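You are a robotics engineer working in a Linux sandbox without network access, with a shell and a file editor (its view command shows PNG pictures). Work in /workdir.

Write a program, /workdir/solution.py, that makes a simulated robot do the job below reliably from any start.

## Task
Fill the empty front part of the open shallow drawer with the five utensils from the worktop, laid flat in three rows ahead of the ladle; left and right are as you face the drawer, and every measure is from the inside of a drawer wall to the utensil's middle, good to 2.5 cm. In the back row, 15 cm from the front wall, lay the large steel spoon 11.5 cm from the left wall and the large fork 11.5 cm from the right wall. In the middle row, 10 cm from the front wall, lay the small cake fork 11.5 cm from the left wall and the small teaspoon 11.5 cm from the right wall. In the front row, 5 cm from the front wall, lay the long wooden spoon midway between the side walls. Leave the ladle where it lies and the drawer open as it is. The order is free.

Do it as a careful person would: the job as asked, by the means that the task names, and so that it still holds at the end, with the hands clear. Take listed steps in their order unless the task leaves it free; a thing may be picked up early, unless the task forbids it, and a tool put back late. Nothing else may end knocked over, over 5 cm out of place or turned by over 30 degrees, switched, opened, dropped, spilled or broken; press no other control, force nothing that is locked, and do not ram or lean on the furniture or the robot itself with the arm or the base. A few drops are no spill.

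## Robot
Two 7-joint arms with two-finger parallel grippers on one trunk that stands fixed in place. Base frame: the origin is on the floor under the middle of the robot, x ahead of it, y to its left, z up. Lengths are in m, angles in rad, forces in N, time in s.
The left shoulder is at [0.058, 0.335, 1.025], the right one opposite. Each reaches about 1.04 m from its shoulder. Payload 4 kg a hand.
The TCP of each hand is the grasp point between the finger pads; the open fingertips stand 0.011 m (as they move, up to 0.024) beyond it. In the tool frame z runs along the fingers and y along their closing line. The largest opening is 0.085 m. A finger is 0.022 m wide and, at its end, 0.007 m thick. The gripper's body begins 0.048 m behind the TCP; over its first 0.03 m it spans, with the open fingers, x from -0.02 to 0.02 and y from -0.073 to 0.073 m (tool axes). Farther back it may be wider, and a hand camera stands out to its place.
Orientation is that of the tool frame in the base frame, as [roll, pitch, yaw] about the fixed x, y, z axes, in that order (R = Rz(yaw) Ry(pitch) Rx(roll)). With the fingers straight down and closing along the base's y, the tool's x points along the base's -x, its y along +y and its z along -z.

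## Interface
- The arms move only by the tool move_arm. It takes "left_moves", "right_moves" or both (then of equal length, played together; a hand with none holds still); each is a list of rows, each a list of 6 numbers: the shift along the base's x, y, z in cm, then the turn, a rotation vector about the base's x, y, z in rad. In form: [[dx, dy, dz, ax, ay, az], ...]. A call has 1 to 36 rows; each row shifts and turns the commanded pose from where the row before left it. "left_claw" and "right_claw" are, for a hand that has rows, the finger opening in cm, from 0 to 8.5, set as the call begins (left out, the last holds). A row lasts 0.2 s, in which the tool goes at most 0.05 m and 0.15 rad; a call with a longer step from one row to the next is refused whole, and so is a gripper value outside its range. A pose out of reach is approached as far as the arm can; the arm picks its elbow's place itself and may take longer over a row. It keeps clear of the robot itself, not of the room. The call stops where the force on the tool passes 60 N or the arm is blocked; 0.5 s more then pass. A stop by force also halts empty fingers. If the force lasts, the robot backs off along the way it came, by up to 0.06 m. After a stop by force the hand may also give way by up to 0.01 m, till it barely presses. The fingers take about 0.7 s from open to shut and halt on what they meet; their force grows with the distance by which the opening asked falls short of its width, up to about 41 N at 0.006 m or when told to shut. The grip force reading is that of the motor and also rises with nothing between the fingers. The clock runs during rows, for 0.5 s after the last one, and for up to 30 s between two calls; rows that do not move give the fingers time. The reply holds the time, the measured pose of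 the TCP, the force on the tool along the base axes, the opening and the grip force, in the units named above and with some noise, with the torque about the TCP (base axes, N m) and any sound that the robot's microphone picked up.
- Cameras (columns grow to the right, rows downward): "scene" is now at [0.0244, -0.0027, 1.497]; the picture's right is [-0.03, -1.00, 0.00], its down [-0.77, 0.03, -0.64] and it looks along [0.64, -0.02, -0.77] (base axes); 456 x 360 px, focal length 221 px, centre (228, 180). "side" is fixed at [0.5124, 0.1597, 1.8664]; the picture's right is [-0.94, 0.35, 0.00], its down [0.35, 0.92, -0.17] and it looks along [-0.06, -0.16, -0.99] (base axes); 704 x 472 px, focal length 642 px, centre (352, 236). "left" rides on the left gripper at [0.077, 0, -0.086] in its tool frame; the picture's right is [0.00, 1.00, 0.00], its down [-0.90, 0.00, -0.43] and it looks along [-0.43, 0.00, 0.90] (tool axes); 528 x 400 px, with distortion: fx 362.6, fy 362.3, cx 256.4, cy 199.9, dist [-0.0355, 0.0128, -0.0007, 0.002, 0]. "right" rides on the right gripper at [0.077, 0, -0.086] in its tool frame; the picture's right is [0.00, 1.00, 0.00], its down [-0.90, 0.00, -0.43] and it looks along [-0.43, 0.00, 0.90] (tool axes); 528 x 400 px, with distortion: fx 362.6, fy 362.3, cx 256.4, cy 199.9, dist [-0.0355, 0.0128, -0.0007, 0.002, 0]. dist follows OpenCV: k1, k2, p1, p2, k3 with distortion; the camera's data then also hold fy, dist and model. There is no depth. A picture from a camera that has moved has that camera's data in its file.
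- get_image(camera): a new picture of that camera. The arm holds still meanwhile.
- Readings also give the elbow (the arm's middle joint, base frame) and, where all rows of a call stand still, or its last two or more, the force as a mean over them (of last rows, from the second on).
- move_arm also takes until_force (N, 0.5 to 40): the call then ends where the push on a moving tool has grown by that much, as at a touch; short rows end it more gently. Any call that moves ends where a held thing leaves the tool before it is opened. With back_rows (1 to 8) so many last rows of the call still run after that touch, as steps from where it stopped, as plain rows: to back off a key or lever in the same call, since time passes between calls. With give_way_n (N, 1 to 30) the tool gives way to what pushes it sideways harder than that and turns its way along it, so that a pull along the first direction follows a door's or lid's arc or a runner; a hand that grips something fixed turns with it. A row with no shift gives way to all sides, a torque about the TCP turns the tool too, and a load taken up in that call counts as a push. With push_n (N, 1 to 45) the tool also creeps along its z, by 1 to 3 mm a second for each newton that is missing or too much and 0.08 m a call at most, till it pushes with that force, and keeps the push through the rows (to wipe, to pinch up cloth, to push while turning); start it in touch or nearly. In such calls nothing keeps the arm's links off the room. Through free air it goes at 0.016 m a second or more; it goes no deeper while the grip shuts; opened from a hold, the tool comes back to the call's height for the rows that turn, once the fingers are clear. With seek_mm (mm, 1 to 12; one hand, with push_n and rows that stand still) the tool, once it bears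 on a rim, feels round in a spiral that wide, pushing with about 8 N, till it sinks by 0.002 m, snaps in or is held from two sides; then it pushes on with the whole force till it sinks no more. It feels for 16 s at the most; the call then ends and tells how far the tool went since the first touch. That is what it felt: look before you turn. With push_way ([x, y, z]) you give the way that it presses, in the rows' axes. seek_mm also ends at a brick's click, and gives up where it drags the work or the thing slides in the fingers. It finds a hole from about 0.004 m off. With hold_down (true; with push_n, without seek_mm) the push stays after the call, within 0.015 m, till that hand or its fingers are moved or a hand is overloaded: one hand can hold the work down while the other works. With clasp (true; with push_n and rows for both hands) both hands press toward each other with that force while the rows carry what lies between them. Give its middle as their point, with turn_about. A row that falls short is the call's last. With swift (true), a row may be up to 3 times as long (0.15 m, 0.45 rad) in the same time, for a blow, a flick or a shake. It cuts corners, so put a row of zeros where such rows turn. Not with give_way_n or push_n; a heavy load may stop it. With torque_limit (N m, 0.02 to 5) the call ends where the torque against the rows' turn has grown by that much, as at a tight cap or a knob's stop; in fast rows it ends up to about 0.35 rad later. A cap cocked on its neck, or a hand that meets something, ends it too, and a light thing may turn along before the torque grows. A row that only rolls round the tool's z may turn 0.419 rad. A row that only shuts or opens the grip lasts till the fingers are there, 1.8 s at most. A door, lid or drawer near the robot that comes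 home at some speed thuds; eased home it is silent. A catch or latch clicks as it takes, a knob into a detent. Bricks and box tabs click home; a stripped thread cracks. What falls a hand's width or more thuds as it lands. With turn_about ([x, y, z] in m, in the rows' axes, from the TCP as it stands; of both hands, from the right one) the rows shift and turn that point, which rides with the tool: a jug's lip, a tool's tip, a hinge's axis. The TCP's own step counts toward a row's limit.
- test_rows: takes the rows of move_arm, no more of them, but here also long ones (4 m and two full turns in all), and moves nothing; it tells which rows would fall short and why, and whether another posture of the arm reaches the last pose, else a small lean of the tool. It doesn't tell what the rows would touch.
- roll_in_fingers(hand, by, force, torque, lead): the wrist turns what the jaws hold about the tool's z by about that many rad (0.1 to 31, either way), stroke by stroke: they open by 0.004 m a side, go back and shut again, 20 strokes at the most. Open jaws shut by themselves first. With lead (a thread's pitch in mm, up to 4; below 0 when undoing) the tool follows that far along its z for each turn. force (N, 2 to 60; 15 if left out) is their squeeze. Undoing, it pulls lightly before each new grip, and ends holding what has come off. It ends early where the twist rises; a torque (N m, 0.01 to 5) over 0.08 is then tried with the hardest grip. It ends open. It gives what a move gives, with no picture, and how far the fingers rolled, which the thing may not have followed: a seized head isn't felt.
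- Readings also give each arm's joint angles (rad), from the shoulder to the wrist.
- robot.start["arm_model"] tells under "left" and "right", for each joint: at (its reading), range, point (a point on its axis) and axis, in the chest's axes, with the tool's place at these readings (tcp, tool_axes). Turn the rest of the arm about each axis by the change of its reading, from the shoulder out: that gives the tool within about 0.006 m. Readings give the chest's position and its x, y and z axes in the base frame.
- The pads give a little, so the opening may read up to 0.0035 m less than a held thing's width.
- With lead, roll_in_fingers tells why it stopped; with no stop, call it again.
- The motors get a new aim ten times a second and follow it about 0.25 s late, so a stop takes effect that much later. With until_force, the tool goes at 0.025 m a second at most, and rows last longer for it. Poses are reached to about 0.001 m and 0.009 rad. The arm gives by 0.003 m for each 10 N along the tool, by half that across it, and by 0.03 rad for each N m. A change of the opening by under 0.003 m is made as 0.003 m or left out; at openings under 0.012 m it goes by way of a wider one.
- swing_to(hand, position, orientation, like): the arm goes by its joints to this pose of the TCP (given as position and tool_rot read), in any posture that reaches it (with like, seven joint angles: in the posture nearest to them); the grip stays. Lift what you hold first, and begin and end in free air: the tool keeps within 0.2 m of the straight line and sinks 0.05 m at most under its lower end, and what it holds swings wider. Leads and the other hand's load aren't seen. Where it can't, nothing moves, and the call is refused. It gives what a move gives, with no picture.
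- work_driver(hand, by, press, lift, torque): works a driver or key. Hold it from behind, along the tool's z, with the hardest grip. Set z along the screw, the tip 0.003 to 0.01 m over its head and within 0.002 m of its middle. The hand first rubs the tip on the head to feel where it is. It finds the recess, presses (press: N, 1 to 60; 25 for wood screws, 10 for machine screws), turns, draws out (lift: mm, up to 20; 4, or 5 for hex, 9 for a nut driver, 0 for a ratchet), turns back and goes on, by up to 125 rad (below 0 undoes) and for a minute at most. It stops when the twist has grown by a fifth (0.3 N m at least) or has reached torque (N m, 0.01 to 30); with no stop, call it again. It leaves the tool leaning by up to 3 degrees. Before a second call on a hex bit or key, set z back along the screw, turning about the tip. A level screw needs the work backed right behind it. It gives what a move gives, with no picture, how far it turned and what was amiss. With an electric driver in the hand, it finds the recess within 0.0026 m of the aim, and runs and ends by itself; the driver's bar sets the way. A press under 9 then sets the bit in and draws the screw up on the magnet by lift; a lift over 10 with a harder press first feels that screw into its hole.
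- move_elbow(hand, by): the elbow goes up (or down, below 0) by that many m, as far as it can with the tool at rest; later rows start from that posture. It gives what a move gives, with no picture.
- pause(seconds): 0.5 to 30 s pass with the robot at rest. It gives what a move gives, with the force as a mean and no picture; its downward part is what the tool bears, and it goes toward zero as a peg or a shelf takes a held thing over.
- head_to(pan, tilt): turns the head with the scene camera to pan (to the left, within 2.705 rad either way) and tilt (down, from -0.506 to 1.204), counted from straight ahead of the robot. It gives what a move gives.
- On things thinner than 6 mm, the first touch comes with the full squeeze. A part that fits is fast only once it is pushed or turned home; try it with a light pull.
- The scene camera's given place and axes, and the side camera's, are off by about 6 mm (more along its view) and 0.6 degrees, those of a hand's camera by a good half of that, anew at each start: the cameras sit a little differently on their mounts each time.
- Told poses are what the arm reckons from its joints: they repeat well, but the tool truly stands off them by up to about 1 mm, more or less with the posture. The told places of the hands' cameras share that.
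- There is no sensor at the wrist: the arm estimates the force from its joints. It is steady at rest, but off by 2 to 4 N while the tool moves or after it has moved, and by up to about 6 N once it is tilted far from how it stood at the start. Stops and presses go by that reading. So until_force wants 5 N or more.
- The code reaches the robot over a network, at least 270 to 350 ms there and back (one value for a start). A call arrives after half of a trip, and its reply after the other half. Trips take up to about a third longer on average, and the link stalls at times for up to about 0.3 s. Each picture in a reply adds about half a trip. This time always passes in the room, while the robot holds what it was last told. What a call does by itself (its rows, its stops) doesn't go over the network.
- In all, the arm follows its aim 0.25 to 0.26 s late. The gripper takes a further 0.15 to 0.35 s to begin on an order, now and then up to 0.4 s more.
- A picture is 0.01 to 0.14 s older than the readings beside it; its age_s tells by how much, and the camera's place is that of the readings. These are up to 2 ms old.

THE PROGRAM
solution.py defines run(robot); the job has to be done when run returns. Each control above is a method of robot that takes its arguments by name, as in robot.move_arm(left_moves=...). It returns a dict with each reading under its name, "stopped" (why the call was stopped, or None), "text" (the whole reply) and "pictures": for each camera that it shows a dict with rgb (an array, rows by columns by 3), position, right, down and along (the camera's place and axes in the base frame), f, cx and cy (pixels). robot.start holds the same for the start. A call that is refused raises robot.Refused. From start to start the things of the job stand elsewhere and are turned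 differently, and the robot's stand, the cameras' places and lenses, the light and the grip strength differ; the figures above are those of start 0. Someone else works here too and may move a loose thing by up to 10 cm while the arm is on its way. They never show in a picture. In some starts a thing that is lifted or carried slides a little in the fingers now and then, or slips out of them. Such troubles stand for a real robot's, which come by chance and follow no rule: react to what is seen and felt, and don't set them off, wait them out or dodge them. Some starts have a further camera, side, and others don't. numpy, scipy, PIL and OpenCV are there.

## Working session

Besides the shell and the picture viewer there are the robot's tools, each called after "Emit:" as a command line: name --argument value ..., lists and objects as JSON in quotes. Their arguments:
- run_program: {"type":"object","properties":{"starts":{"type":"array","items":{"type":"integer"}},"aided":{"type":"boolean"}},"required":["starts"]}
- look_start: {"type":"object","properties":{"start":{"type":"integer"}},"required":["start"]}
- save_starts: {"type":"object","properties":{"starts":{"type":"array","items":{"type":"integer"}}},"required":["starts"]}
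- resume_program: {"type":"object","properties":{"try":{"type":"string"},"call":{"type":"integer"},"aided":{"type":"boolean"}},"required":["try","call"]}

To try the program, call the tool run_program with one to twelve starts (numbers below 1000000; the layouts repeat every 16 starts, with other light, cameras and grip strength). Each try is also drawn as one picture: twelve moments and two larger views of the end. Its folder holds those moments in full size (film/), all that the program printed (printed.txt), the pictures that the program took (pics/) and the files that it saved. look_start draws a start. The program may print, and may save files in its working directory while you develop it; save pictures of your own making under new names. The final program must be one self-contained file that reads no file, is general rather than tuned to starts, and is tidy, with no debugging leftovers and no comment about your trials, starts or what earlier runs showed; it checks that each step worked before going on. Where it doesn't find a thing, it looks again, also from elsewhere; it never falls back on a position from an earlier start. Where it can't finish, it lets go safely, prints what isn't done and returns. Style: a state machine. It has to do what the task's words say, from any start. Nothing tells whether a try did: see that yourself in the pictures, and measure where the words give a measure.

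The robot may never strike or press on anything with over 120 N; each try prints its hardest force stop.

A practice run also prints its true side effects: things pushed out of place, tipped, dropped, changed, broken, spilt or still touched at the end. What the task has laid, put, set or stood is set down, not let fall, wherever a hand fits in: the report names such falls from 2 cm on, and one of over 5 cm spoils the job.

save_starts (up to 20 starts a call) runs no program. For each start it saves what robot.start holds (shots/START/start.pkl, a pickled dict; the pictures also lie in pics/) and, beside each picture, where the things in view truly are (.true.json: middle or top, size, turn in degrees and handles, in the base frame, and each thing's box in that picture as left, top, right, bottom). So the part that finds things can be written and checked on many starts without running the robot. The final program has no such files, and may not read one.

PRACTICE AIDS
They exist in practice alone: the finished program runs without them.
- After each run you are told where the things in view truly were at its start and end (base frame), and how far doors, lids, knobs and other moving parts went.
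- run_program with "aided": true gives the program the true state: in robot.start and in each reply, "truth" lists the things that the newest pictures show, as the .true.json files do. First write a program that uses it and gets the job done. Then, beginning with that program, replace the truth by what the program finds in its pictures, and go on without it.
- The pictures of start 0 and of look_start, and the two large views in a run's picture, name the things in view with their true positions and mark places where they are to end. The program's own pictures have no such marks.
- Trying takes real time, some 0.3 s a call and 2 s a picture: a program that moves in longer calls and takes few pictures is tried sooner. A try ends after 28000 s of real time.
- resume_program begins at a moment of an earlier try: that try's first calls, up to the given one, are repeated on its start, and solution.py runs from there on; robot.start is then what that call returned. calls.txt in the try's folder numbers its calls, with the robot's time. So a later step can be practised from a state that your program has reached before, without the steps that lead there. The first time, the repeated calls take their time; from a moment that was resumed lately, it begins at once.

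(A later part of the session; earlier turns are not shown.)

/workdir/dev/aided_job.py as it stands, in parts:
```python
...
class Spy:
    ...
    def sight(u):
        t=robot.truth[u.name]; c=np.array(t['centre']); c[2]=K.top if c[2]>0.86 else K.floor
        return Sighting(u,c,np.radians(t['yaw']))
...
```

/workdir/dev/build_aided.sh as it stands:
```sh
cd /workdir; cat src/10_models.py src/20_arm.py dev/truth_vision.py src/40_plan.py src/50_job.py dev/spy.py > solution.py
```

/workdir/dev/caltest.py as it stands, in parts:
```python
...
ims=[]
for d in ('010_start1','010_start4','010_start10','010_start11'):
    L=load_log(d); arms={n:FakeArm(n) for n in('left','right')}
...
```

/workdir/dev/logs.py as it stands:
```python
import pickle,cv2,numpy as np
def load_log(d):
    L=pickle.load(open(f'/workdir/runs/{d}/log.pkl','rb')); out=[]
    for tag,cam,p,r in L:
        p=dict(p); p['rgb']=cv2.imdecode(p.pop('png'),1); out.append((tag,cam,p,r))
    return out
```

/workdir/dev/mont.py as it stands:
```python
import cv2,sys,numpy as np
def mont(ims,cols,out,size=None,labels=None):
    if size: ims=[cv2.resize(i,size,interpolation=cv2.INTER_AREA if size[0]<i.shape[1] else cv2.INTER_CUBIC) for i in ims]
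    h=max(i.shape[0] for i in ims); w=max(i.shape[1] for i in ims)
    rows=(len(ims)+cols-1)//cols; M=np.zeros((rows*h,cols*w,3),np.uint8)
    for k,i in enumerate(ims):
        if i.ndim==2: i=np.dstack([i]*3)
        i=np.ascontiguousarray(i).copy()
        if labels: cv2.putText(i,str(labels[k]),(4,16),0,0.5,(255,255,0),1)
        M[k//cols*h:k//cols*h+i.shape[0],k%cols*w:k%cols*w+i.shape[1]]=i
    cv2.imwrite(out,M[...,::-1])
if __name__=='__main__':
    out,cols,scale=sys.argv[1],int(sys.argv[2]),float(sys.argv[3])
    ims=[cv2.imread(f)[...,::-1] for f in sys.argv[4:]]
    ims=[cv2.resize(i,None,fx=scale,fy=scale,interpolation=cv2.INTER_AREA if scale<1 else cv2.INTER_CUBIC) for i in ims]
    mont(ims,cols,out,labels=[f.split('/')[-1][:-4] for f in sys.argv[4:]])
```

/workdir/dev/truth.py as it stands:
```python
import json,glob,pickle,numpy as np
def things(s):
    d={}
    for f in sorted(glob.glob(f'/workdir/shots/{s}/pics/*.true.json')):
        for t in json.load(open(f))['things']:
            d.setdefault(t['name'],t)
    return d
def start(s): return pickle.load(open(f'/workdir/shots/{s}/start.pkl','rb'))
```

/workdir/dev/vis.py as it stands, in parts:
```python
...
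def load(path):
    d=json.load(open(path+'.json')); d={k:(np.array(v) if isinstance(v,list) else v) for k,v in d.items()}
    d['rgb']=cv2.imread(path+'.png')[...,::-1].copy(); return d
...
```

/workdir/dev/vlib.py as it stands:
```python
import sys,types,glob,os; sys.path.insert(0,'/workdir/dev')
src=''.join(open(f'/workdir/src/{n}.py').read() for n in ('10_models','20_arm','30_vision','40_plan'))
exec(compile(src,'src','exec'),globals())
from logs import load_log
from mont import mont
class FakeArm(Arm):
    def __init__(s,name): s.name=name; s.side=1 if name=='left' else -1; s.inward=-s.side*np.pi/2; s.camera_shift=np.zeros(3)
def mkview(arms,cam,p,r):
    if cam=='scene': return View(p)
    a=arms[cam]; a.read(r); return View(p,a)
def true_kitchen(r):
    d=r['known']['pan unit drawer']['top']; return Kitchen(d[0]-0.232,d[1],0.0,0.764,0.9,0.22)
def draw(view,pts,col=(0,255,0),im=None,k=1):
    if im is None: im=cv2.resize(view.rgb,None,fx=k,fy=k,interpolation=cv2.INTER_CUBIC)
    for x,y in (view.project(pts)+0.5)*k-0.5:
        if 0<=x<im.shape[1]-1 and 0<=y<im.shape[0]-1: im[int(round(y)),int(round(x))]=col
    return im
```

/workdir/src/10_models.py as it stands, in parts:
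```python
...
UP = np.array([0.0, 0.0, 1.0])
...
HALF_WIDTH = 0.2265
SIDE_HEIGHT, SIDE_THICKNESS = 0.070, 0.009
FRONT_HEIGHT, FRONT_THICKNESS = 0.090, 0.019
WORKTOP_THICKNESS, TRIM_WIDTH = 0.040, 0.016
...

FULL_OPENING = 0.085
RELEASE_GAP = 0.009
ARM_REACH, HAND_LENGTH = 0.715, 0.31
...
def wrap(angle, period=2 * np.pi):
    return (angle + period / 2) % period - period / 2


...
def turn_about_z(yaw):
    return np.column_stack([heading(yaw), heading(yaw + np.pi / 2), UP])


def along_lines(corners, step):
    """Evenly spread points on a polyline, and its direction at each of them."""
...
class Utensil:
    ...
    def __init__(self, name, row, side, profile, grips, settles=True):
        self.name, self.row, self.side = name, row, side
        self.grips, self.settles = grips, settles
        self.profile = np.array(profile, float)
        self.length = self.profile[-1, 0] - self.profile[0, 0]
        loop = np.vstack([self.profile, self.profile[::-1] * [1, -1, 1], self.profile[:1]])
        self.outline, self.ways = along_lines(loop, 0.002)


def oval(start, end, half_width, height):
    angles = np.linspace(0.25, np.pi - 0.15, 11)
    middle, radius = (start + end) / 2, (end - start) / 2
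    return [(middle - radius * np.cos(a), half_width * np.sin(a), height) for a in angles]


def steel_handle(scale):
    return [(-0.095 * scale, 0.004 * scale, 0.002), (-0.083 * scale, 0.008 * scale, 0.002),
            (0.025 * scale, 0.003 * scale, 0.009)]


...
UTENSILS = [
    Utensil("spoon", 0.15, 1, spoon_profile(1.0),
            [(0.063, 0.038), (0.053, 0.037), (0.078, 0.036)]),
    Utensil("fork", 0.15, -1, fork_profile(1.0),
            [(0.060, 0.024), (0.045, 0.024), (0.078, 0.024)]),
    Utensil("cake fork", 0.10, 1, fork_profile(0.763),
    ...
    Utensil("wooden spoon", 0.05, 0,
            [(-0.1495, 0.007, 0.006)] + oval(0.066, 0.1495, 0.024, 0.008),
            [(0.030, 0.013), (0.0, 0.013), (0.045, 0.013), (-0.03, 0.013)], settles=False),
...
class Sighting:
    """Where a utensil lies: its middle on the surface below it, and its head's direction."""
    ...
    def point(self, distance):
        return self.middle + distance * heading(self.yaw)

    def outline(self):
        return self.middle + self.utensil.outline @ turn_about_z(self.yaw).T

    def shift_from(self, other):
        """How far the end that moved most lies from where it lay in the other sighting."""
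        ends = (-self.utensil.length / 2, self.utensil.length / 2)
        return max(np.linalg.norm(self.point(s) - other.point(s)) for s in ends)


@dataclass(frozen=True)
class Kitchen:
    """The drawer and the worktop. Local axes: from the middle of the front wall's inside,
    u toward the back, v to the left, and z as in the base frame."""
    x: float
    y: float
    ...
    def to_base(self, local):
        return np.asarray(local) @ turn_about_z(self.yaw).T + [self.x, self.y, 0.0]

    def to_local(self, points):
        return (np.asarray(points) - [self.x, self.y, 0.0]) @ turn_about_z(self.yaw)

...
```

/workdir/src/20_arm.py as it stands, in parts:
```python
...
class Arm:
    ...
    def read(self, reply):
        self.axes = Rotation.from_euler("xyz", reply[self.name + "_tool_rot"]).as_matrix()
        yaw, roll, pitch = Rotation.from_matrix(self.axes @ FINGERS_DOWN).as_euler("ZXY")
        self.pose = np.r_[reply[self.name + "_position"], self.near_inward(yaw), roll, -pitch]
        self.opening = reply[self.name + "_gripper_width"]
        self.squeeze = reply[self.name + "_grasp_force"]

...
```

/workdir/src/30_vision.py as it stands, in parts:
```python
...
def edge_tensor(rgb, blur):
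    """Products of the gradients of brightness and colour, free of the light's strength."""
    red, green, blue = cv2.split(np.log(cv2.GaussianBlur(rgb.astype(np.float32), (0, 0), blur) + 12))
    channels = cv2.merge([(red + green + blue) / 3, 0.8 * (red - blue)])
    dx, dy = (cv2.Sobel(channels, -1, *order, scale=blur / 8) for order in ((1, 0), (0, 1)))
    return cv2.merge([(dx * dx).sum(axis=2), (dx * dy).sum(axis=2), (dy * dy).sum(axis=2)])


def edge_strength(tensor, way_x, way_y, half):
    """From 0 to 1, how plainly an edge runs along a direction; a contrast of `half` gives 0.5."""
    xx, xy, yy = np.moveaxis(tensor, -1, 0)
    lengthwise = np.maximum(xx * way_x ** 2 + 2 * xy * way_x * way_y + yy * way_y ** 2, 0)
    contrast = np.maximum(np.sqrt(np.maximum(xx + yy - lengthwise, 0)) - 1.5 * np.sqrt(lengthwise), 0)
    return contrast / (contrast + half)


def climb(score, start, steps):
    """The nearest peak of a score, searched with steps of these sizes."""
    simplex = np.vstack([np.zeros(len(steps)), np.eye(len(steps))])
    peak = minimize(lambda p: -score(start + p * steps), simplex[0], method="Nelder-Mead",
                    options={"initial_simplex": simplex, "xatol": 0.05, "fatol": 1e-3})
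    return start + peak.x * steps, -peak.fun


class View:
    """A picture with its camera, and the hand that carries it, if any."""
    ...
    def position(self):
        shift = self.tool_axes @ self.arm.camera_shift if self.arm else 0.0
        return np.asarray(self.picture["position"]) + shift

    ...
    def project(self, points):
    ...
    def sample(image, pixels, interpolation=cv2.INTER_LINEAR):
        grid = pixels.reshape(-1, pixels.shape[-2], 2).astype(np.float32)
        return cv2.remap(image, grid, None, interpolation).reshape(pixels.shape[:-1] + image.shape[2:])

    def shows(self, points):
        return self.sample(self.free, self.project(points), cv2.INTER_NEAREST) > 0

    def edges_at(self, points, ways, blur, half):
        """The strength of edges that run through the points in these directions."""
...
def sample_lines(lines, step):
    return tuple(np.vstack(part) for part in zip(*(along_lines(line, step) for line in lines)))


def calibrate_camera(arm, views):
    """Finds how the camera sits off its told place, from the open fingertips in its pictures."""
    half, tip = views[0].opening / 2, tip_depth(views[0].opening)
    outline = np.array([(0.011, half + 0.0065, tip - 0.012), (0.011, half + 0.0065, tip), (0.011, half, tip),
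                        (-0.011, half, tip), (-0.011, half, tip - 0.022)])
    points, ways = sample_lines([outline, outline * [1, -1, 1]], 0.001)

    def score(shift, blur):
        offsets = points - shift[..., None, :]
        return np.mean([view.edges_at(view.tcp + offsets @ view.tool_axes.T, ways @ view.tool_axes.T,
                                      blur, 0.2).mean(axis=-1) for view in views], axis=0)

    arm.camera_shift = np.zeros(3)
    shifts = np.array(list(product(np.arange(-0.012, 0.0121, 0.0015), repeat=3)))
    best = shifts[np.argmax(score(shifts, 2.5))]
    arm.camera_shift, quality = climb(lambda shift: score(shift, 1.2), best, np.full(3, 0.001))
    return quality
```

View /workdir/dev/a.png

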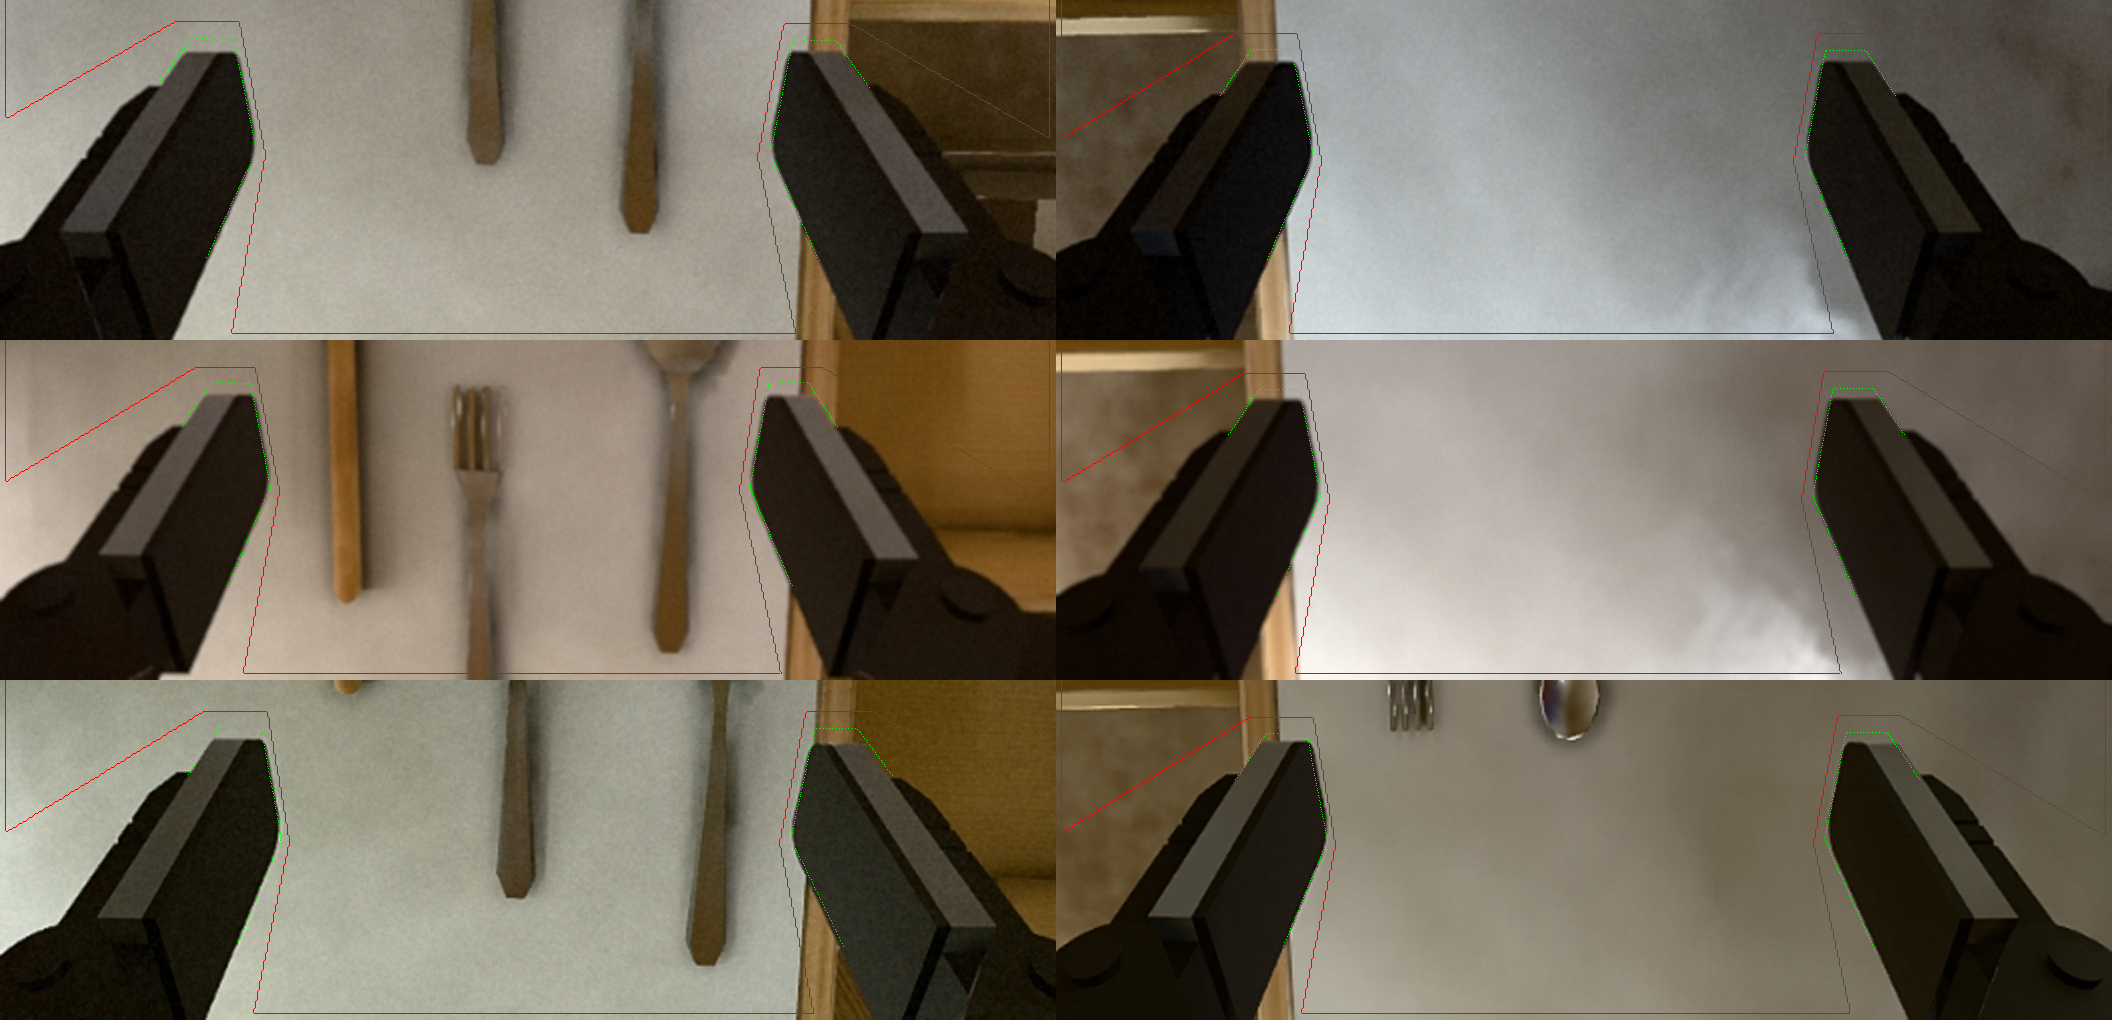

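```bash
cd /workdir && python3 - <<'EOF'
p='src/30_vision.py'; s=open(p).read()
a=s.index('    outline = np.array([(0.011, half + 0.0065'); b=s.index('    points, ways = sample_lines([outline')
s=s[:a]+'''    outline = FINGERTIP + [0, half, tip]
'''+s[b:]
s+='''

def on_surface(view, kitchen, points, in_drawer):
    """Which of these points lie on the worktop, or on the part of the drawer's floor in sight."""
    local, camera = kitchen.to_local(points), kitchen.to_local(view.position)
    if not in_drawer:
        return view.shows(points) & (local[..., 0] > kitchen.edge + TRIM_WIDTH + 0.003)

    def sight_line(z):
        return local + (camera - local) * ((z - local[..., 2:]) / (camera[2] - local[..., 2:]))

    levels = (kitchen.top, kitchen.top - WORKTOP_THICKNESS)
    under = np.maximum(*(sight_line(z)[..., 0] for z in levels))
    front = np.minimum(local[..., 0], sight_line(kitchen.floor + FRONT_HEIGHT)[..., 0])
    side = np.maximum(np.abs(local[..., 1]), np.abs(sight_line(kitchen.floor + SIDE_HEIGHT)[..., 1]))
    return view.shows(points) & (under < kitchen.edge - 0.003) & (front > 0.003) & (side < HALF_WIDTH - 0.003)


def surface_edges(view, kitchen, in_drawer):
    """A top view of a surface: its points and, for each direction, how plainly an edge runs near them."""
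    level = kitchen.floor if in_drawer else kitchen.top
    u, v, _ = kitchen.to_local(view.position + view.axes[:, 2] * (level - view.position[2]) / view.axes[2, 2])
    low, high = (0.0, kitchen.edge + 0.03) if in_drawer else (kitchen.edge, kitchen.edge + WORKTOP_DEPTH)
    us = np.arange(max(low, u - 0.3), min(high, u + 0.3), CELL / 2)
    vs = np.arange(v - 0.26, v + 0.26, CELL / 2)
    if len(us) < 20:
        return None, None
    points = kitchen.to_base(np.stack(np.broadcast_arrays(us, vs[:, None], level + 0.004), axis=-1))
    valid = on_surface(view, kitchen, points, in_drawer)
    tensor = edge_tensor(view.sample(view.rgb, view.project(points)), 1.0)
    maps = []
    for angle in np.arange(DIRECTIONS) * np.pi / DIRECTIONS:
        strength = edge_strength(tensor, np.cos(angle), np.sin(angle), EDGE_CONTRAST) * valid
        strength = cv2.dilate(strength.astype(np.float32), np.ones((3, 3)))
        maps.append((cv2.GaussianBlur(strength, (0, 0), 0.8)[::2, ::2] * 255).astype(np.uint16))
    return points[::2, ::2] - 0.004 * UP, np.array(maps)


def outline_matches(kitchen, utensil, points, maps):
    """The likeliest places and turns of a utensil in a top view."""
    margin = int(utensil.length / 2 / CELL) + 3
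    padded = np.pad(maps, ((0, 0), (margin, margin), (margin, margin)))
    rows, columns = maps.shape[1:]
    best, best_turn = np.zeros((rows, columns), np.float32), np.zeros((rows, columns))
    for turn in np.arange(0, 2 * np.pi, 0.006 / utensil.length):
        cells = np.rint(utensil.outline @ turn_about_z(turn).T / CELL).astype(int) + margin
        angles = np.arctan2(utensil.ways[:, 1], utensil.ways[:, 0]) + turn
        bins = np.rint(angles * DIRECTIONS / np.pi).astype(int) % DIRECTIONS
        score = 1.0
        for part in utensil.parts:
            total = np.zeros((rows, columns), np.uint16)
            chosen = part[::len(part) // 20]
            for (column, row, _), direction in zip(cells[chosen], bins[chosen]):
                total += padded[direction, row:row + rows, column:column + columns]
            score = score * (total * np.float32(1 / 255 / len(chosen)))
        best_turn[score > best] = turn
        best = np.maximum(best, score)
    peaks = np.argwhere((best == cv2.dilate(best, np.ones((7, 7)))) & (best > 0.25 ** 2))
    peaks = sorted(map(tuple, peaks), key=lambda peak: -best[peak])[:4]
    return [Sighting(utensil, points[peak], wrap(best_turn[peak] + kitchen.yaw)) for peak in peaks]


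def fit_outline(view, kitchen, guess, blurs):
    """Fits a utensil's outline to the picture. Returns the sighting and the share that is in sight."""
    utensil, frame = guess.utensil, turn_about_z(guess.yaw)
    visible = on_surface(view, kitchen, guess.outline(), kitchen.in_drawer(guess.middle))
    if min(visible[part].mean() for part in utensil.parts) < 0.15:
        return guess, 0.0

    def placed(change):
        return replace(guess, middle=guess.middle + frame[:, :2] @ change[:2], yaw=guess.yaw + change[2])

    def score(change, blur):
        sighting = placed(change)
        edges = view.edges_at(sighting.outline(), utensil.ways @ turn_about_z(sighting.yaw).T,
                              blur, EDGE_CONTRAST)
        return np.sqrt(np.prod([edges[part][visible[part]].mean() for part in utensil.parts]))

    change = np.zeros(3)
    for blur in blurs:
        change, quality = climb(lambda p: score(p, blur), change, np.array([0.002, 0.001, 0.015]))
    return replace(placed(change), score=quality), visible.mean()


def find_utensils(view, kitchen, debug=None):
    """The utensils that lie in full sight on the worktop or in the drawer."""
    fits = []
    for in_drawer in (False, True):
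        points, maps = surface_edges(view, kitchen, in_drawer)
        if maps is not None:
            fits += [fit_outline(view, kitchen, guess, (1.0,)) for utensil in UTENSILS
                     for guess in outline_matches(kitchen, utensil, points, maps)]
    if debug is not None: debug += fits
    claimed, found = [], {}
    for sighting, share in sorted(fits, key=lambda fit: -fit[0].score):
        # The same edges cannot belong to two utensils, so the better fit keeps them.
        if sighting.score < MIN_SCORE or share < 0.4 or any(sighting.covers(other) for other in claimed):
            continue
        claimed.append(sighting)
        if share > 0.8:
            found.setdefault(sighting.utensil, sighting)
    return list(found.values())


'''
open(p,'w').write(s)
p='src/10_models.py'; s=open(p).read()
s=s.replace('''FULL_OPENING = 0.085
''','''WORKTOP_DEPTH = 0.40
CELL, DIRECTIONS = 0.002, 12
EDGE_CONTRAST, MIN_SCORE = 0.04, 0.4
# The outline of a fingertip as its camera sees it, from the middle of the pad's end, in tool axes.
FINGERTIP = np.array([(0.011, 0.0065, -0.012), (0.011, 0.0065, -0.003), (0.0104, 0.0065, -0.0017),
                      (0.0104, 0, -0.0017), (0.008, 0, 0), (-0.008, 0, 0), (-0.011, 0, -0.003),
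                      (-0.011, 0, -0.022)])

FULL_OPENING = 0.085
''')
s=s.replace('''        self.outline, self.ways = along_lines(loop, 0.002)
''','''        self.outline, self.ways = along_lines(loop, 0.002)
        head = self.outline[:, 0] > 0.17 * self.length
        self.parts = np.flatnonzero(head), np.flatnonzero(~head)
''')
a=s.index('    def shift_from'); b=s.index('@dataclass(frozen=True)\nclass Kitchen')
s=s[:a]+'''    def shift_from(self, other):
        """How far the end that moved most lies from where it lay in the other sighting."""
        ends = (-self.utensil.length / 2, self.utensil.length / 2)
        return max(np.linalg.norm(self.point(s) - other.point(s)) for s in ends)

    def covers(self, other):
        """Whether much of this outline runs along the other's."""
        return np.mean(cdist(self.outline(), other.outline()).min(axis=1) < 0.004) > 0.4


'''+s[b:]
open(p,'w').write(s)
EOF
cat > dev/dettest.py <<'EOF'
from vlib import *
import time,pickle
def truth_sight(r,u,K):
    t=r['known'].get(u.name)
    if t is None: return None
    c=np.array(t['centre']); c[2]=K.top if c[2]>0.86 else K.floor
    return Sighting(u,c,np.radians(t['yaw']))
def calibrated(d):
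    L=load_log(d); arms={n:FakeArm(n) for n in('left','right')}
    for n,a in arms.items():
        vs=[mkview(arms,c,p,r) for t,c,p,r in L if c==n and t.split(':')[0] in('find_drawer','survey')]
        if vs: calibrate_camera(a,vs[:2])
    return L,arms
if __name__=='__main__':
  for d in sys.argv[1:]:
    L,arms=calibrated(d)
    for i,(t,c,p,r) in enumerate(L[:int(os.environ.get('N',999))]):
        if c=='scene' or r[c+'_gripper_width']<0.08: continue
        K=true_kitchen(r); v=mkview(arms,c,p,r); dbg=[]; t0=time.time(); F=find_utensils(v,K,dbg); dt=time.time()-t0
        out=[]
        now=[x['name'] for x in r['truth']]
        for u in UTENSILS:
            ts=truth_sight(r,u,K); f=[x for x in F if x.utensil is u]
            vis=on_surface(v,K,ts.outline(),K.in_drawer(ts.middle)).mean() if ts and u.name in now else 0
            if f: e=(f[0].middle-ts.middle)*1000; out.append(f'{u.name[:4]} {f[0].score:.2f} ({e[0]:.0f},{e[1]:.0f},{np.degrees(wrap(f[0].yaw-ts.yaw)):.0f})'+(' WRONG' if f[0].shift_from(ts)>0.012 else ''))
            elif vis>0.85: out.append(f'{u.name[:4]} MISSED {max([s.score for s,sh in dbg if s.utensil is u and s.shift_from(ts)<0.012],default=0):.2f}')
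        false=[s.score for s,sh in dbg if sh>0.8 and s.shift_from(truth_sight(r,s.utensil,K))>0.012]
        print(i,t[:14],c[0],' | '.join(out),f'false {max(false,default=0):.2f} {dt:.1f}s')
EOF
cd dev && N=22 python3 dettest.py 010_start1
```

```text
1 find_drawer: l fork 0.51 (-141,-187,-1) WRONG | cake 0.72 (-54,104,176) WRONG false 0.72 1.0s
2 find_drawer: r cake 0.69 (-0,2,-1) | teas 0.48 (-160,-52,-1) WRONG | wood 0.47 (-212,-37,-2) WRONG false 0.68 1.1s
3 survey: r cake 0.71 (0,-0,0) | teas 0.60 (-1,2,1) false 0.47 1.3s
4 survey: r fork 0.47 (64,-249,174) WRONG | cake 0.65 (1,2,0) | teas 0.56 (0,1,1) | wood 0.75 (0,1,0) false 0.60 1.2s
5 survey: r fork 0.48 (66,-252,-6) WRONG | cake 0.56 (155,112,4) WRONG | teas 0.63 (0,2,1) | wood 0.75 (1,2,0) false 0.59 1.2s
6 survey: l spoo 0.54 (1,-1,0) | fork 0.63 (1,-1,0) false 0.48 1.1s
7 approach:spoon l spoo 0.55 (1,-1,0) | fork 0.60 (1,-1,0) | teas 0.41 (-22,289,177) WRONG false 0.51 1.2s
12 check:spoon l spoo 0.86 (1,-2,0) | teas 0.45 (-237,200,179) WRONG false 0.55 0.9s
13 approach:fork l spoo 0.84 (1,-4,-0) | fork 0.57 (1,-1,-0) | teas 0.41 (-21,288,176) WRONG false 0.67 1.2s
15 approach:fork l spoo 0.83 (1,-3,-0) | fork 0.51 (-140,-94,172) WRONG | teas 0.47 (-239,202,178) WRONG false 0.67 1.1s
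17 search:fork l spoo 0.87 (1,-3,0) | fork 0.66 (0,-1,-0) | cake 0.42 (-163,156,171) WRONG | teas 0.50 (-231,199,-180) WRONG false 0.70 1.2s
18 approach:fork l spoo 0.86 (2,-3,0) | fork 0.57 (0,-1,-0) | teas 0.55 (-237,201,177) WRONG false 0.68 1.2s
```

```bash
cd /workdir/dev && cat > avgshape.py <<'EOF'
from dettest import *
acc={}
for d in ('010_start1','010_start4','010_start10','010_start11'):
    L,arms=calibrated(d)
    for i,(t,c,p,r) in enumerate(L):
        if c=='scene' or r[c+'_gripper_width']<0.08: continue
        K=true_kitchen(r); v=mkview(arms,c,p,r); now={x['name']:x for x in r['truth']}
        for u in UTENSILS:
            if u.name not in now or now[u.name]['tilt']>2: continue
            ts=truth_sight(r,u,K); f,sh=fit_outline(v,K,ts,(2.0,1.0))
            if sh<0.95 or f.shift_from(ts)>0.006: continue
            S,W=np.meshgrid(np.arange(-0.16,0.16,0.0002),np.arange(-0.03,0.03,0.0002))
            z=np.interp(S,u.profile[:,0],u.profile[:,2])
            P=f.middle+np.dstack([S,W,z])@turn_about_z(f.yaw).T
            im=v.sample(v.rgb,v.project(P),cv2.INTER_CUBIC); T=edge_tensor(im,2.0); g=np.sqrt(T[...,0]+T[...,2]); g=g/(g+0.05)
            acc.setdefault(u,[]).append(g)
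ims=[]
for u in UTENSILS:
    g=np.mean(acc[u],0); g=(g+g[::-1])/2; im=np.dstack([np.clip(g*380,0,255).astype(np.uint8)]*3); print(u.name,len(acc[u]))
    for s,w,_ in u.outline:
        if w>0: cv2.circle(im,(int(round((s+0.16)/0.0002)),int(round((w+0.03)/0.0002))),1,(255,0,0),-1)
    for s in range(-15,16): cv2.line(im,(int((s/100+0.16)/0.0002),0),(int((s/100+0.16)/0.0002),15 if s%5 else 30),(0,255,0))
    ims.append(im)
mont(ims,1,'a.png')
EOF
python3 avgshape.py
```

```text
spoon 23
fork 48
cake fork 24
teaspoon 35
wooden spoon 17
```

View /workdir/dev/a.png

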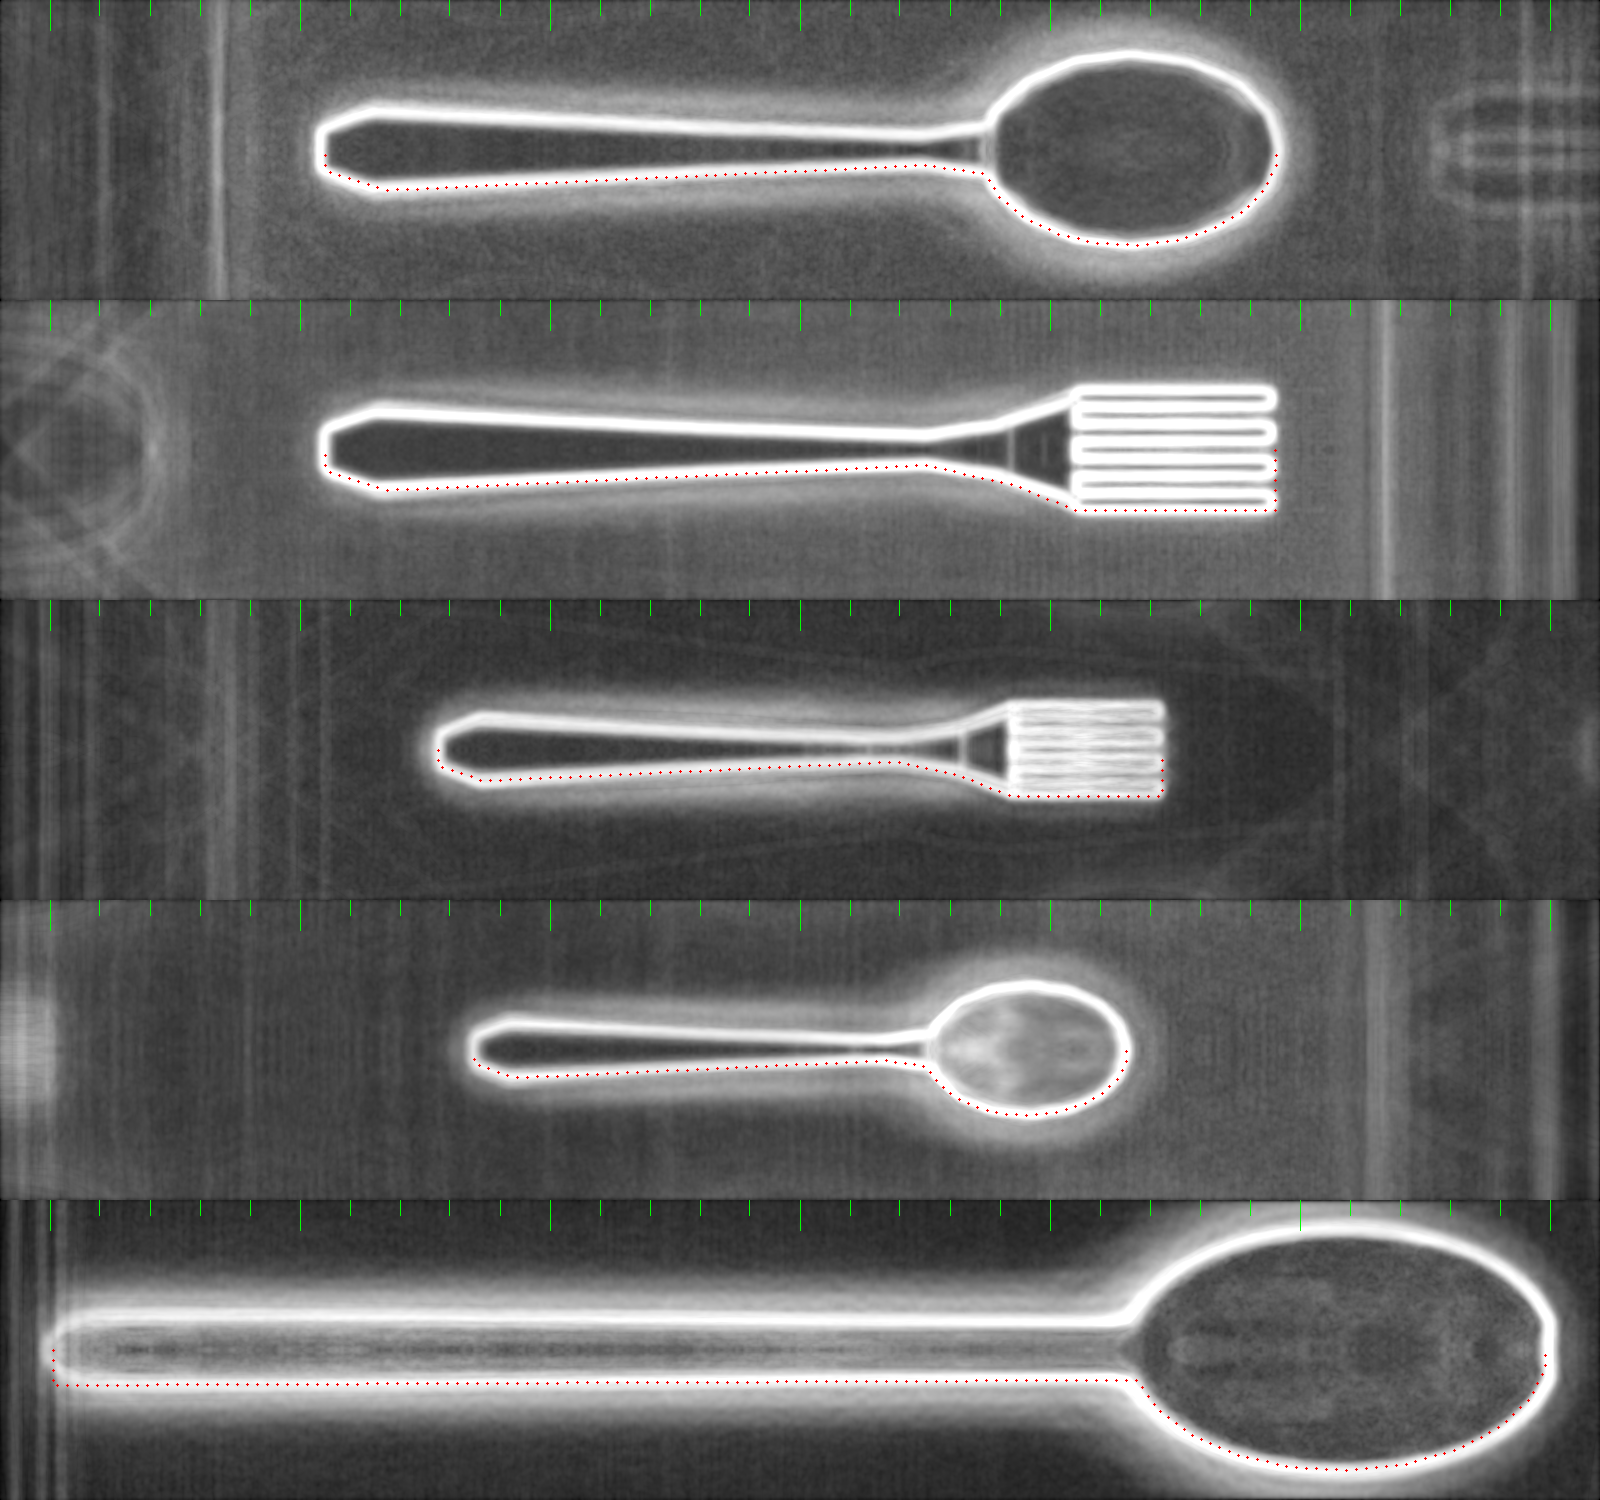

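Emit:
save_starts --starts '[100,101,102,103,104,105,106,107,108,109,110,111,112,113,114,115]'

```text
shots/100: start.pkl, pics/000_scene.true.json, pics/000_right.true.json, pics/000_left.true.json, pics/000_side.true.json
shots/101: start.pkl, pics/000_scene.true.json, pics/000_right.true.json, pics/000_left.true.json, pics/000_side.true.json
shots/102: start.pkl, pics/000_scene.true.json, pics/000_right.true.json, pics/000_left.true.json, pics/000_side.true.json
shots/103: start.pkl, pics/000_scene.true.json, pics/000_right.true.json, pics/000_left.true.json, pics/000_side.true.json
shots/104: start.pkl, pics/000_scene.true.json, pics/000_right.true.json, pics/000_left.true.json, pics/000_side.true.json
shots/105: start.pkl, pics/000_scene.true.json, pics/000_right.true.json, pics/000_left.true.json, pics/000_side.true.json
shots/106: start.pkl, pics/000_scene.true.json, pics/000_right.true.json, pics/000_left.true.json, pics/000_side.true.json
shots/107: start.pkl, pics/000_scene.true.json, pics/000_right.true.json, pics/000_left.true.json, pics/000_side.true.json
shots/108: start.pkl, pics/000_scene.true.json, pics/000_right.true.json, pics/000_left.true.json, pics/000_side.true.json
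shots/109: start.pkl, pics/000_scene.true.json, pics/000_right.true.json, pics/000_left.true.json, pics/000_side.true.json
shots/110: start.pkl, pics/000_scene.true.json, pics/000_right.true.json, pics/000_left.true.json, pics/000_side.true.json
shots/111: start.pkl, pics/000_scene.true.json, pics/000_right.true.json, pics/000_left.true.json, pics/000_side.true.json
shots/112: start.pkl, pics/000_scene.true.json, pics/000_right.true.json, pics/000_left.true.json, pics/000_side.true.json
shots/113: start.pkl, pics/000_scene.true.json, pics/000_right.true.json, pics/000_left.true.json, pics/000_side.true.json
shots/114: start.pkl, pics/000_scene.true.json, pics/000_right.true.json, pics/000_left.true.json, pics/000_side.true.json
shots/115: start.pkl, pics/000_scene.true.json, pics/000_right.true.json, pics/000_left.true.json, pics/000_side.true.json
```

```bash
cd /workdir && python3 - <<'EOF'
p='src/10_models.py'; s=open(p).read()
s=s.replace("[(-0.1495, 0.007, 0.006)] + oval(0.066, 0.1495, 0.024, 0.008)","[(-0.150, 0.003, 0.006), (-0.144, 0.0068, 0.006)] + oval(0.065, 0.1505, 0.024, 0.008)")
s=s.replace("(-0.095 * scale, 0.004 * scale, 0.002), (-0.083 * scale, 0.008 * scale, 0.002)","(-0.0955 * scale, 0.004 * scale, 0.002), (-0.085 * scale, 0.008 * scale, 0.002)")
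open(p,'w').write(s)
EOF
cd dev; cat > data.py <<'EOF'
from dettest import *
import truth as TR
def pictures(runs=None,shots=True,wide=True):
    """yields name, view, kitchen, {utensil: true sighting}"""
    for d in runs if runs is not None else sorted(os.path.basename(os.path.dirname(x)) for x in glob.glob('/workdir/runs/01[0-9]_*/log.pkl')):
        L,arms=calibrated(d)
        for i,(t,c,p,r) in enumerate(L):
            if c=='scene' or r.get('truth') is None or (r[c+'_gripper_width']>0.08)!=wide: continue
            K=true_kitchen(r); T={u:truth_sight(r,u,K) for u in UTENSILS}
            yield f'{d}/{i}/{t}',mkview(arms,c,p,r),K,T
    if shots:
      for s in sorted(int(x) for x in os.listdir('/workdir/shots')):
        st=TR.start(s); r={'known':TR.things(s)}; K=true_kitchen(r); T={u:truth_sight(r,u,K) for u in UTENSILS}
        for c in('left','right'):
            a=FakeArm(c); a.read(st); calibrate_camera(a,[View(st['pictures'][c],a)])
            yield f'shot{s}/{c}',View(st['pictures'][c],a),K,T
EOF
cat > mkcands.py <<'EOF'
from data import *
out=[]
for n,(name,v,K,T) in enumerate(pictures()):
    if name.startswith('01') and n%2: continue
    dbg=[]; find_utensils(v,K,dbg)
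    for u,ts in T.items():
        if ts is not None and not any(s.utensil is u and s.shift_from(ts)<0.006 for s,_ in dbg):
            f,sh=fit_outline(v,K,ts,(2.0,1.0))
            if sh>0.8: dbg.append((f,sh)); print('search missed',name,u.name,round(f.score,2),round(f.shift_from(ts),3))
    for s,sh in dbg:
        if sh<0.4: continue
        u=s.utensil; P=s.outline(); W=u.ways@turn_about_z(s.yaw).T; N=np.cross(UP,W)
        C=[]
        for off in(0,-0.003,0.002,0.003,0.004,0.006):
            e=v.edges_at(P+off*N,W,1.0,1.0); C.append(e/(1-e))
        g=np.sqrt(v.tensors[1.0][...,0]+v.tensors[1.0][...,2])
        out.append(dict(name=name,u=UTENSILS.index(u),mid=s.middle,yaw=s.yaw,err=s.shift_from(T[u]) if T[u] else 9,share=sh,C=np.array(C,np.float32),vis=on_surface(v,K,P,K.in_drawer(s.middle)),noise=np.percentile(g,30),score=s.score))
pickle.dump(out,open('cands.pkl','wb')); print(len(out))
EOF
time python3 mkcands.py; python3 -c "
from vlib import *
u=UTENSILS[0]; print(u.outline[:3],np.cross(UP,u.ways[:3]))"
```

```text
search missed 010_start1/53/check:wooden spoon cake fork 0.7 0.001
search missed 010_start10/44/check:wooden spoon cake fork 0.7 0.002
search missed 011_start11/20/check:fork cake fork 0.58 0.002
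search missed 011_start11/55/check:wooden spoon cake fork 0.7 0.005
search missed 011_start11/57/inspect:wooden spoon cake fork 0.67 0.003
search missed shot0/right teaspoon 0.45 0.006
search missed shot1/left spoon 0.51 0.003
search missed shot1/left fork 0.58 0.005
search missed shot1/right teaspoon 0.42 0.006
search missed shot2/right cake fork 0.49 0.003
search missed shot2/right teaspoon 0.37 0.002
search missed shot3/left fork 0.56 0.003
search missed shot3/right teaspoon 0.42 0.003
search missed shot4/right cake fork 0.55 0.005
search missed shot4/right teaspoon 0.44 0.002
search missed shot6/right teaspoon 0.44 0.003
search missed shot8/right teaspoon 0.5 0.003
search missed shot9/left fork 0.57 0.003
search missed shot10/left spoon 0.6 0.005
search missed shot12/left fork 0.58 0.004
search missed shot13/right teaspoon 0.37 0.013
search missed shot14/left fork 0.58 0.003
search missed shot14/right wooden spoon 0.79 0.009
search missed shot15/left spoon 0.45 0.003
search missed shot102/left cake fork 0.53 0.001
search missed shot103/left fork 0.54 0.005
search missed shot103/right teaspoon 0.38 0.008
search missed shot104/left fork 0.57 0.006
search missed shot105/left fork 0.54 0.005
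search missed shot106/left spoon 0.52 0.006
search missed shot106/right cake fork 0.6 0.003
search missed shot107/left fork 0.59 0.006
search missed shot107/right teaspoon 0.43 0.007
search missed shot108/left fork 0.55 0.002
search missed shot109/right teaspoon 0.5 0.006
search missed shot110/right teaspoon 0.44 0.005
search missed shot114/right cake fork 0.56 0.003
search missed shot115/left fork 0.56 0.004
4273
[[-0.09456345  0.00435678  0.002     ]
 [-0.09269034  0.00507034  0.002     ]
 [-0.09081724  0.00578391  0.002     ]] [[-0.35599533  0.93448773  0.        ]
 [-0.35599533  0.93448773  0.        ]
 [-0.35599533  0.93448773  0.        ]]
real	2m51.394s
user	2m48.901s
sys	0m2.291s
```

```bash
cd /workdir/dev && cat > tune.py <<'EOF'
from vlib import *
import pickle
D=[d for d in pickle.load(open('cands.pkl','rb')) if d['share']>0.8 and not 0.006<d['err']<0.012]
true=np.array([d['err']<0.006 for d in D]); print(true.sum(),(~true).sum())
def parts(u,kind):
    s=u.outline[:,0]/u.length; w=u.outline[:,1]; cross=np.abs(u.ways[:,1])
    if kind==2: return [s>0.17,s<=0.17]
    if kind==4: return [(s>0.17)&(w>0),(s>0.17)&(w<0),(s<=0.17)&(w>0),(s<=0.17)&(w<0)]
    if kind==5: return [s<-0.44,(s>=-0.44)&(s<0.13),(s>=0.13)&(s<0.29),(s>=0.29)&(s<0.47),s>=0.47]
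    if kind==6: return [s<-0.44,(s>=-0.44)&(s<0.13)&(w>0),(s>=-0.44)&(s<0.13)&(w<0),(s>=0.13)&(s<0.4)&(w>0),(s>=0.13)&(s<0.4)&(w<0),s>=0.4]
    if kind==7: return [s<-0.48,(s>=-0.48)&(s<0.13)&(w>0),(s>=-0.48)&(s<0.13)&(w<0),(s>=0.13)&(s<0.3),(s>=0.3)&(s<0.48),s>=0.48]
    if kind==8: return [(s>=a)&(s<b)&(w*g>0) for a,b in((-1,-0.4),(-0.4,0.13),(0.13,0.32),(0.32,1)) for g in(1,-1)]
def score(d,kind,c0,k,offs,pw):
    u=UTENSILS[d['u']]; C=d['C']; on=C[0]; off=C[offs].mean(0)
    r=np.maximum(on-k*off,0)/(on+c0)
    m=[r[p&d['vis']].mean() for p in P[kind][d['u']] if (p&d['vis']).sum()>=0.4*p.sum()]
    m=np.array(m)+0.02
    return np.exp(np.log(m).mean()) if pw==0 else (m**pw).mean()**(1/pw)
P={k:[parts(u,k) for u in UTENSILS] for k in(2,4,5,6,7,8)}
if __name__=='__main__':
  res=[]
  for kind,c0,(k,offs),pw in product((4,5,6,7,8),(0.01,0.03),((0,[3]),(1,[3]),(1,[4]),(1.5,[3,4,5]),(1,[3,4,5])),(0,-2)):
    S=np.array([score(d,kind,c0,k,offs,pw) for d in D]); t=np.sort(S[true]); f=np.sort(S[~true])[::-1]
    res.append((min((t<th).sum()+(f>=th).sum() for th in t),kind,c0,k,offs,pw,t[[0,3,10,len(t)//2]].round(2),f[[0,3,10,50]].round(2)))
  for r in sorted(res,key=lambda r:r[0])[:12]: print(r)
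EOF
python3 tune.py
```

```text
251 3620
(np.int64(142), 5, 0.01, 1, [3, 4, 5], 0, array([0.13, 0.24, 0.28, 0.52]), array([ nan, 0.64, 0.55, 0.51]))
(np.int64(144), 7, 0.01, 0, [3], -2, array([0.15, 0.36, 0.46, 0.79]), array([ nan, 0.86, 0.84, 0.76]))
(np.int64(147), 7, 0.01, 1, [3, 4, 5], 0, array([0.13, 0.21, 0.28, 0.5 ]), array([ nan, 0.56, 0.53, 0.48]))
(np.int64(147), 7, 0.03, 1, [3, 4, 5], 0, array([0.12, 0.17, 0.23, 0.42]), array([ nan, 0.48, 0.46, 0.41]))
(np.int64(149), 5, 0.01, 1, [4], 0, array([0.12, 0.22, 0.28, 0.53]), array([ nan, 0.65, 0.57, 0.53]))
(np.int64(149), 7, 0.01, 0, [3], 0, array([0.51, 0.55, 0.61, 0.82]), array([ nan, 0.88, 0.85, 0.79]))
(np.int64(149), 7, 0.01, 1, [3], 0, array([0.09, 0.17, 0.26, 0.45]), array([ nan, 0.51, 0.49, 0.44]))
(np.int64(150), 5, 0.01, 0, [3], -2, array([0.49, 0.56, 0.62, 0.81]), array([ nan, 0.87, 0.84, 0.79]))
(np.int64(153), 5, 0.03, 1, [3, 4, 5], 0, array([0.11, 0.19, 0.23, 0.44]), array([ nan, 0.56, 0.48, 0.44]))
(np.int64(154), 7, 0.01, 1, [4], 0, array([0.12, 0.22, 0.26, 0.51]), array([ nan, 0.57, 0.56, 0.5 ]))
(np.int64(154), 7, 0.03, 1, [3], 0, array([0.08, 0.13, 0.2 , 0.38]), array([ nan, 0.43, 0.42, 0.37]))
(np.int64(155), 5, 0.01, 0, [3], 0, array([0.55, 0.62, 0.66, 0.83]), array([ nan, 0.88, 0.85, 0.82]))/workdir/dev/tune.py:18: RuntimeWarning: Mean of empty slice.
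  return np.exp(np.log(m).mean()) if pw==0 else (m**pw).mean()**(1/pw)
numpy/_core/_methods.py:144: RuntimeWarning: invalid value encountered in scalar divide
  ret = ret.dtype.type(ret / rcount)
```

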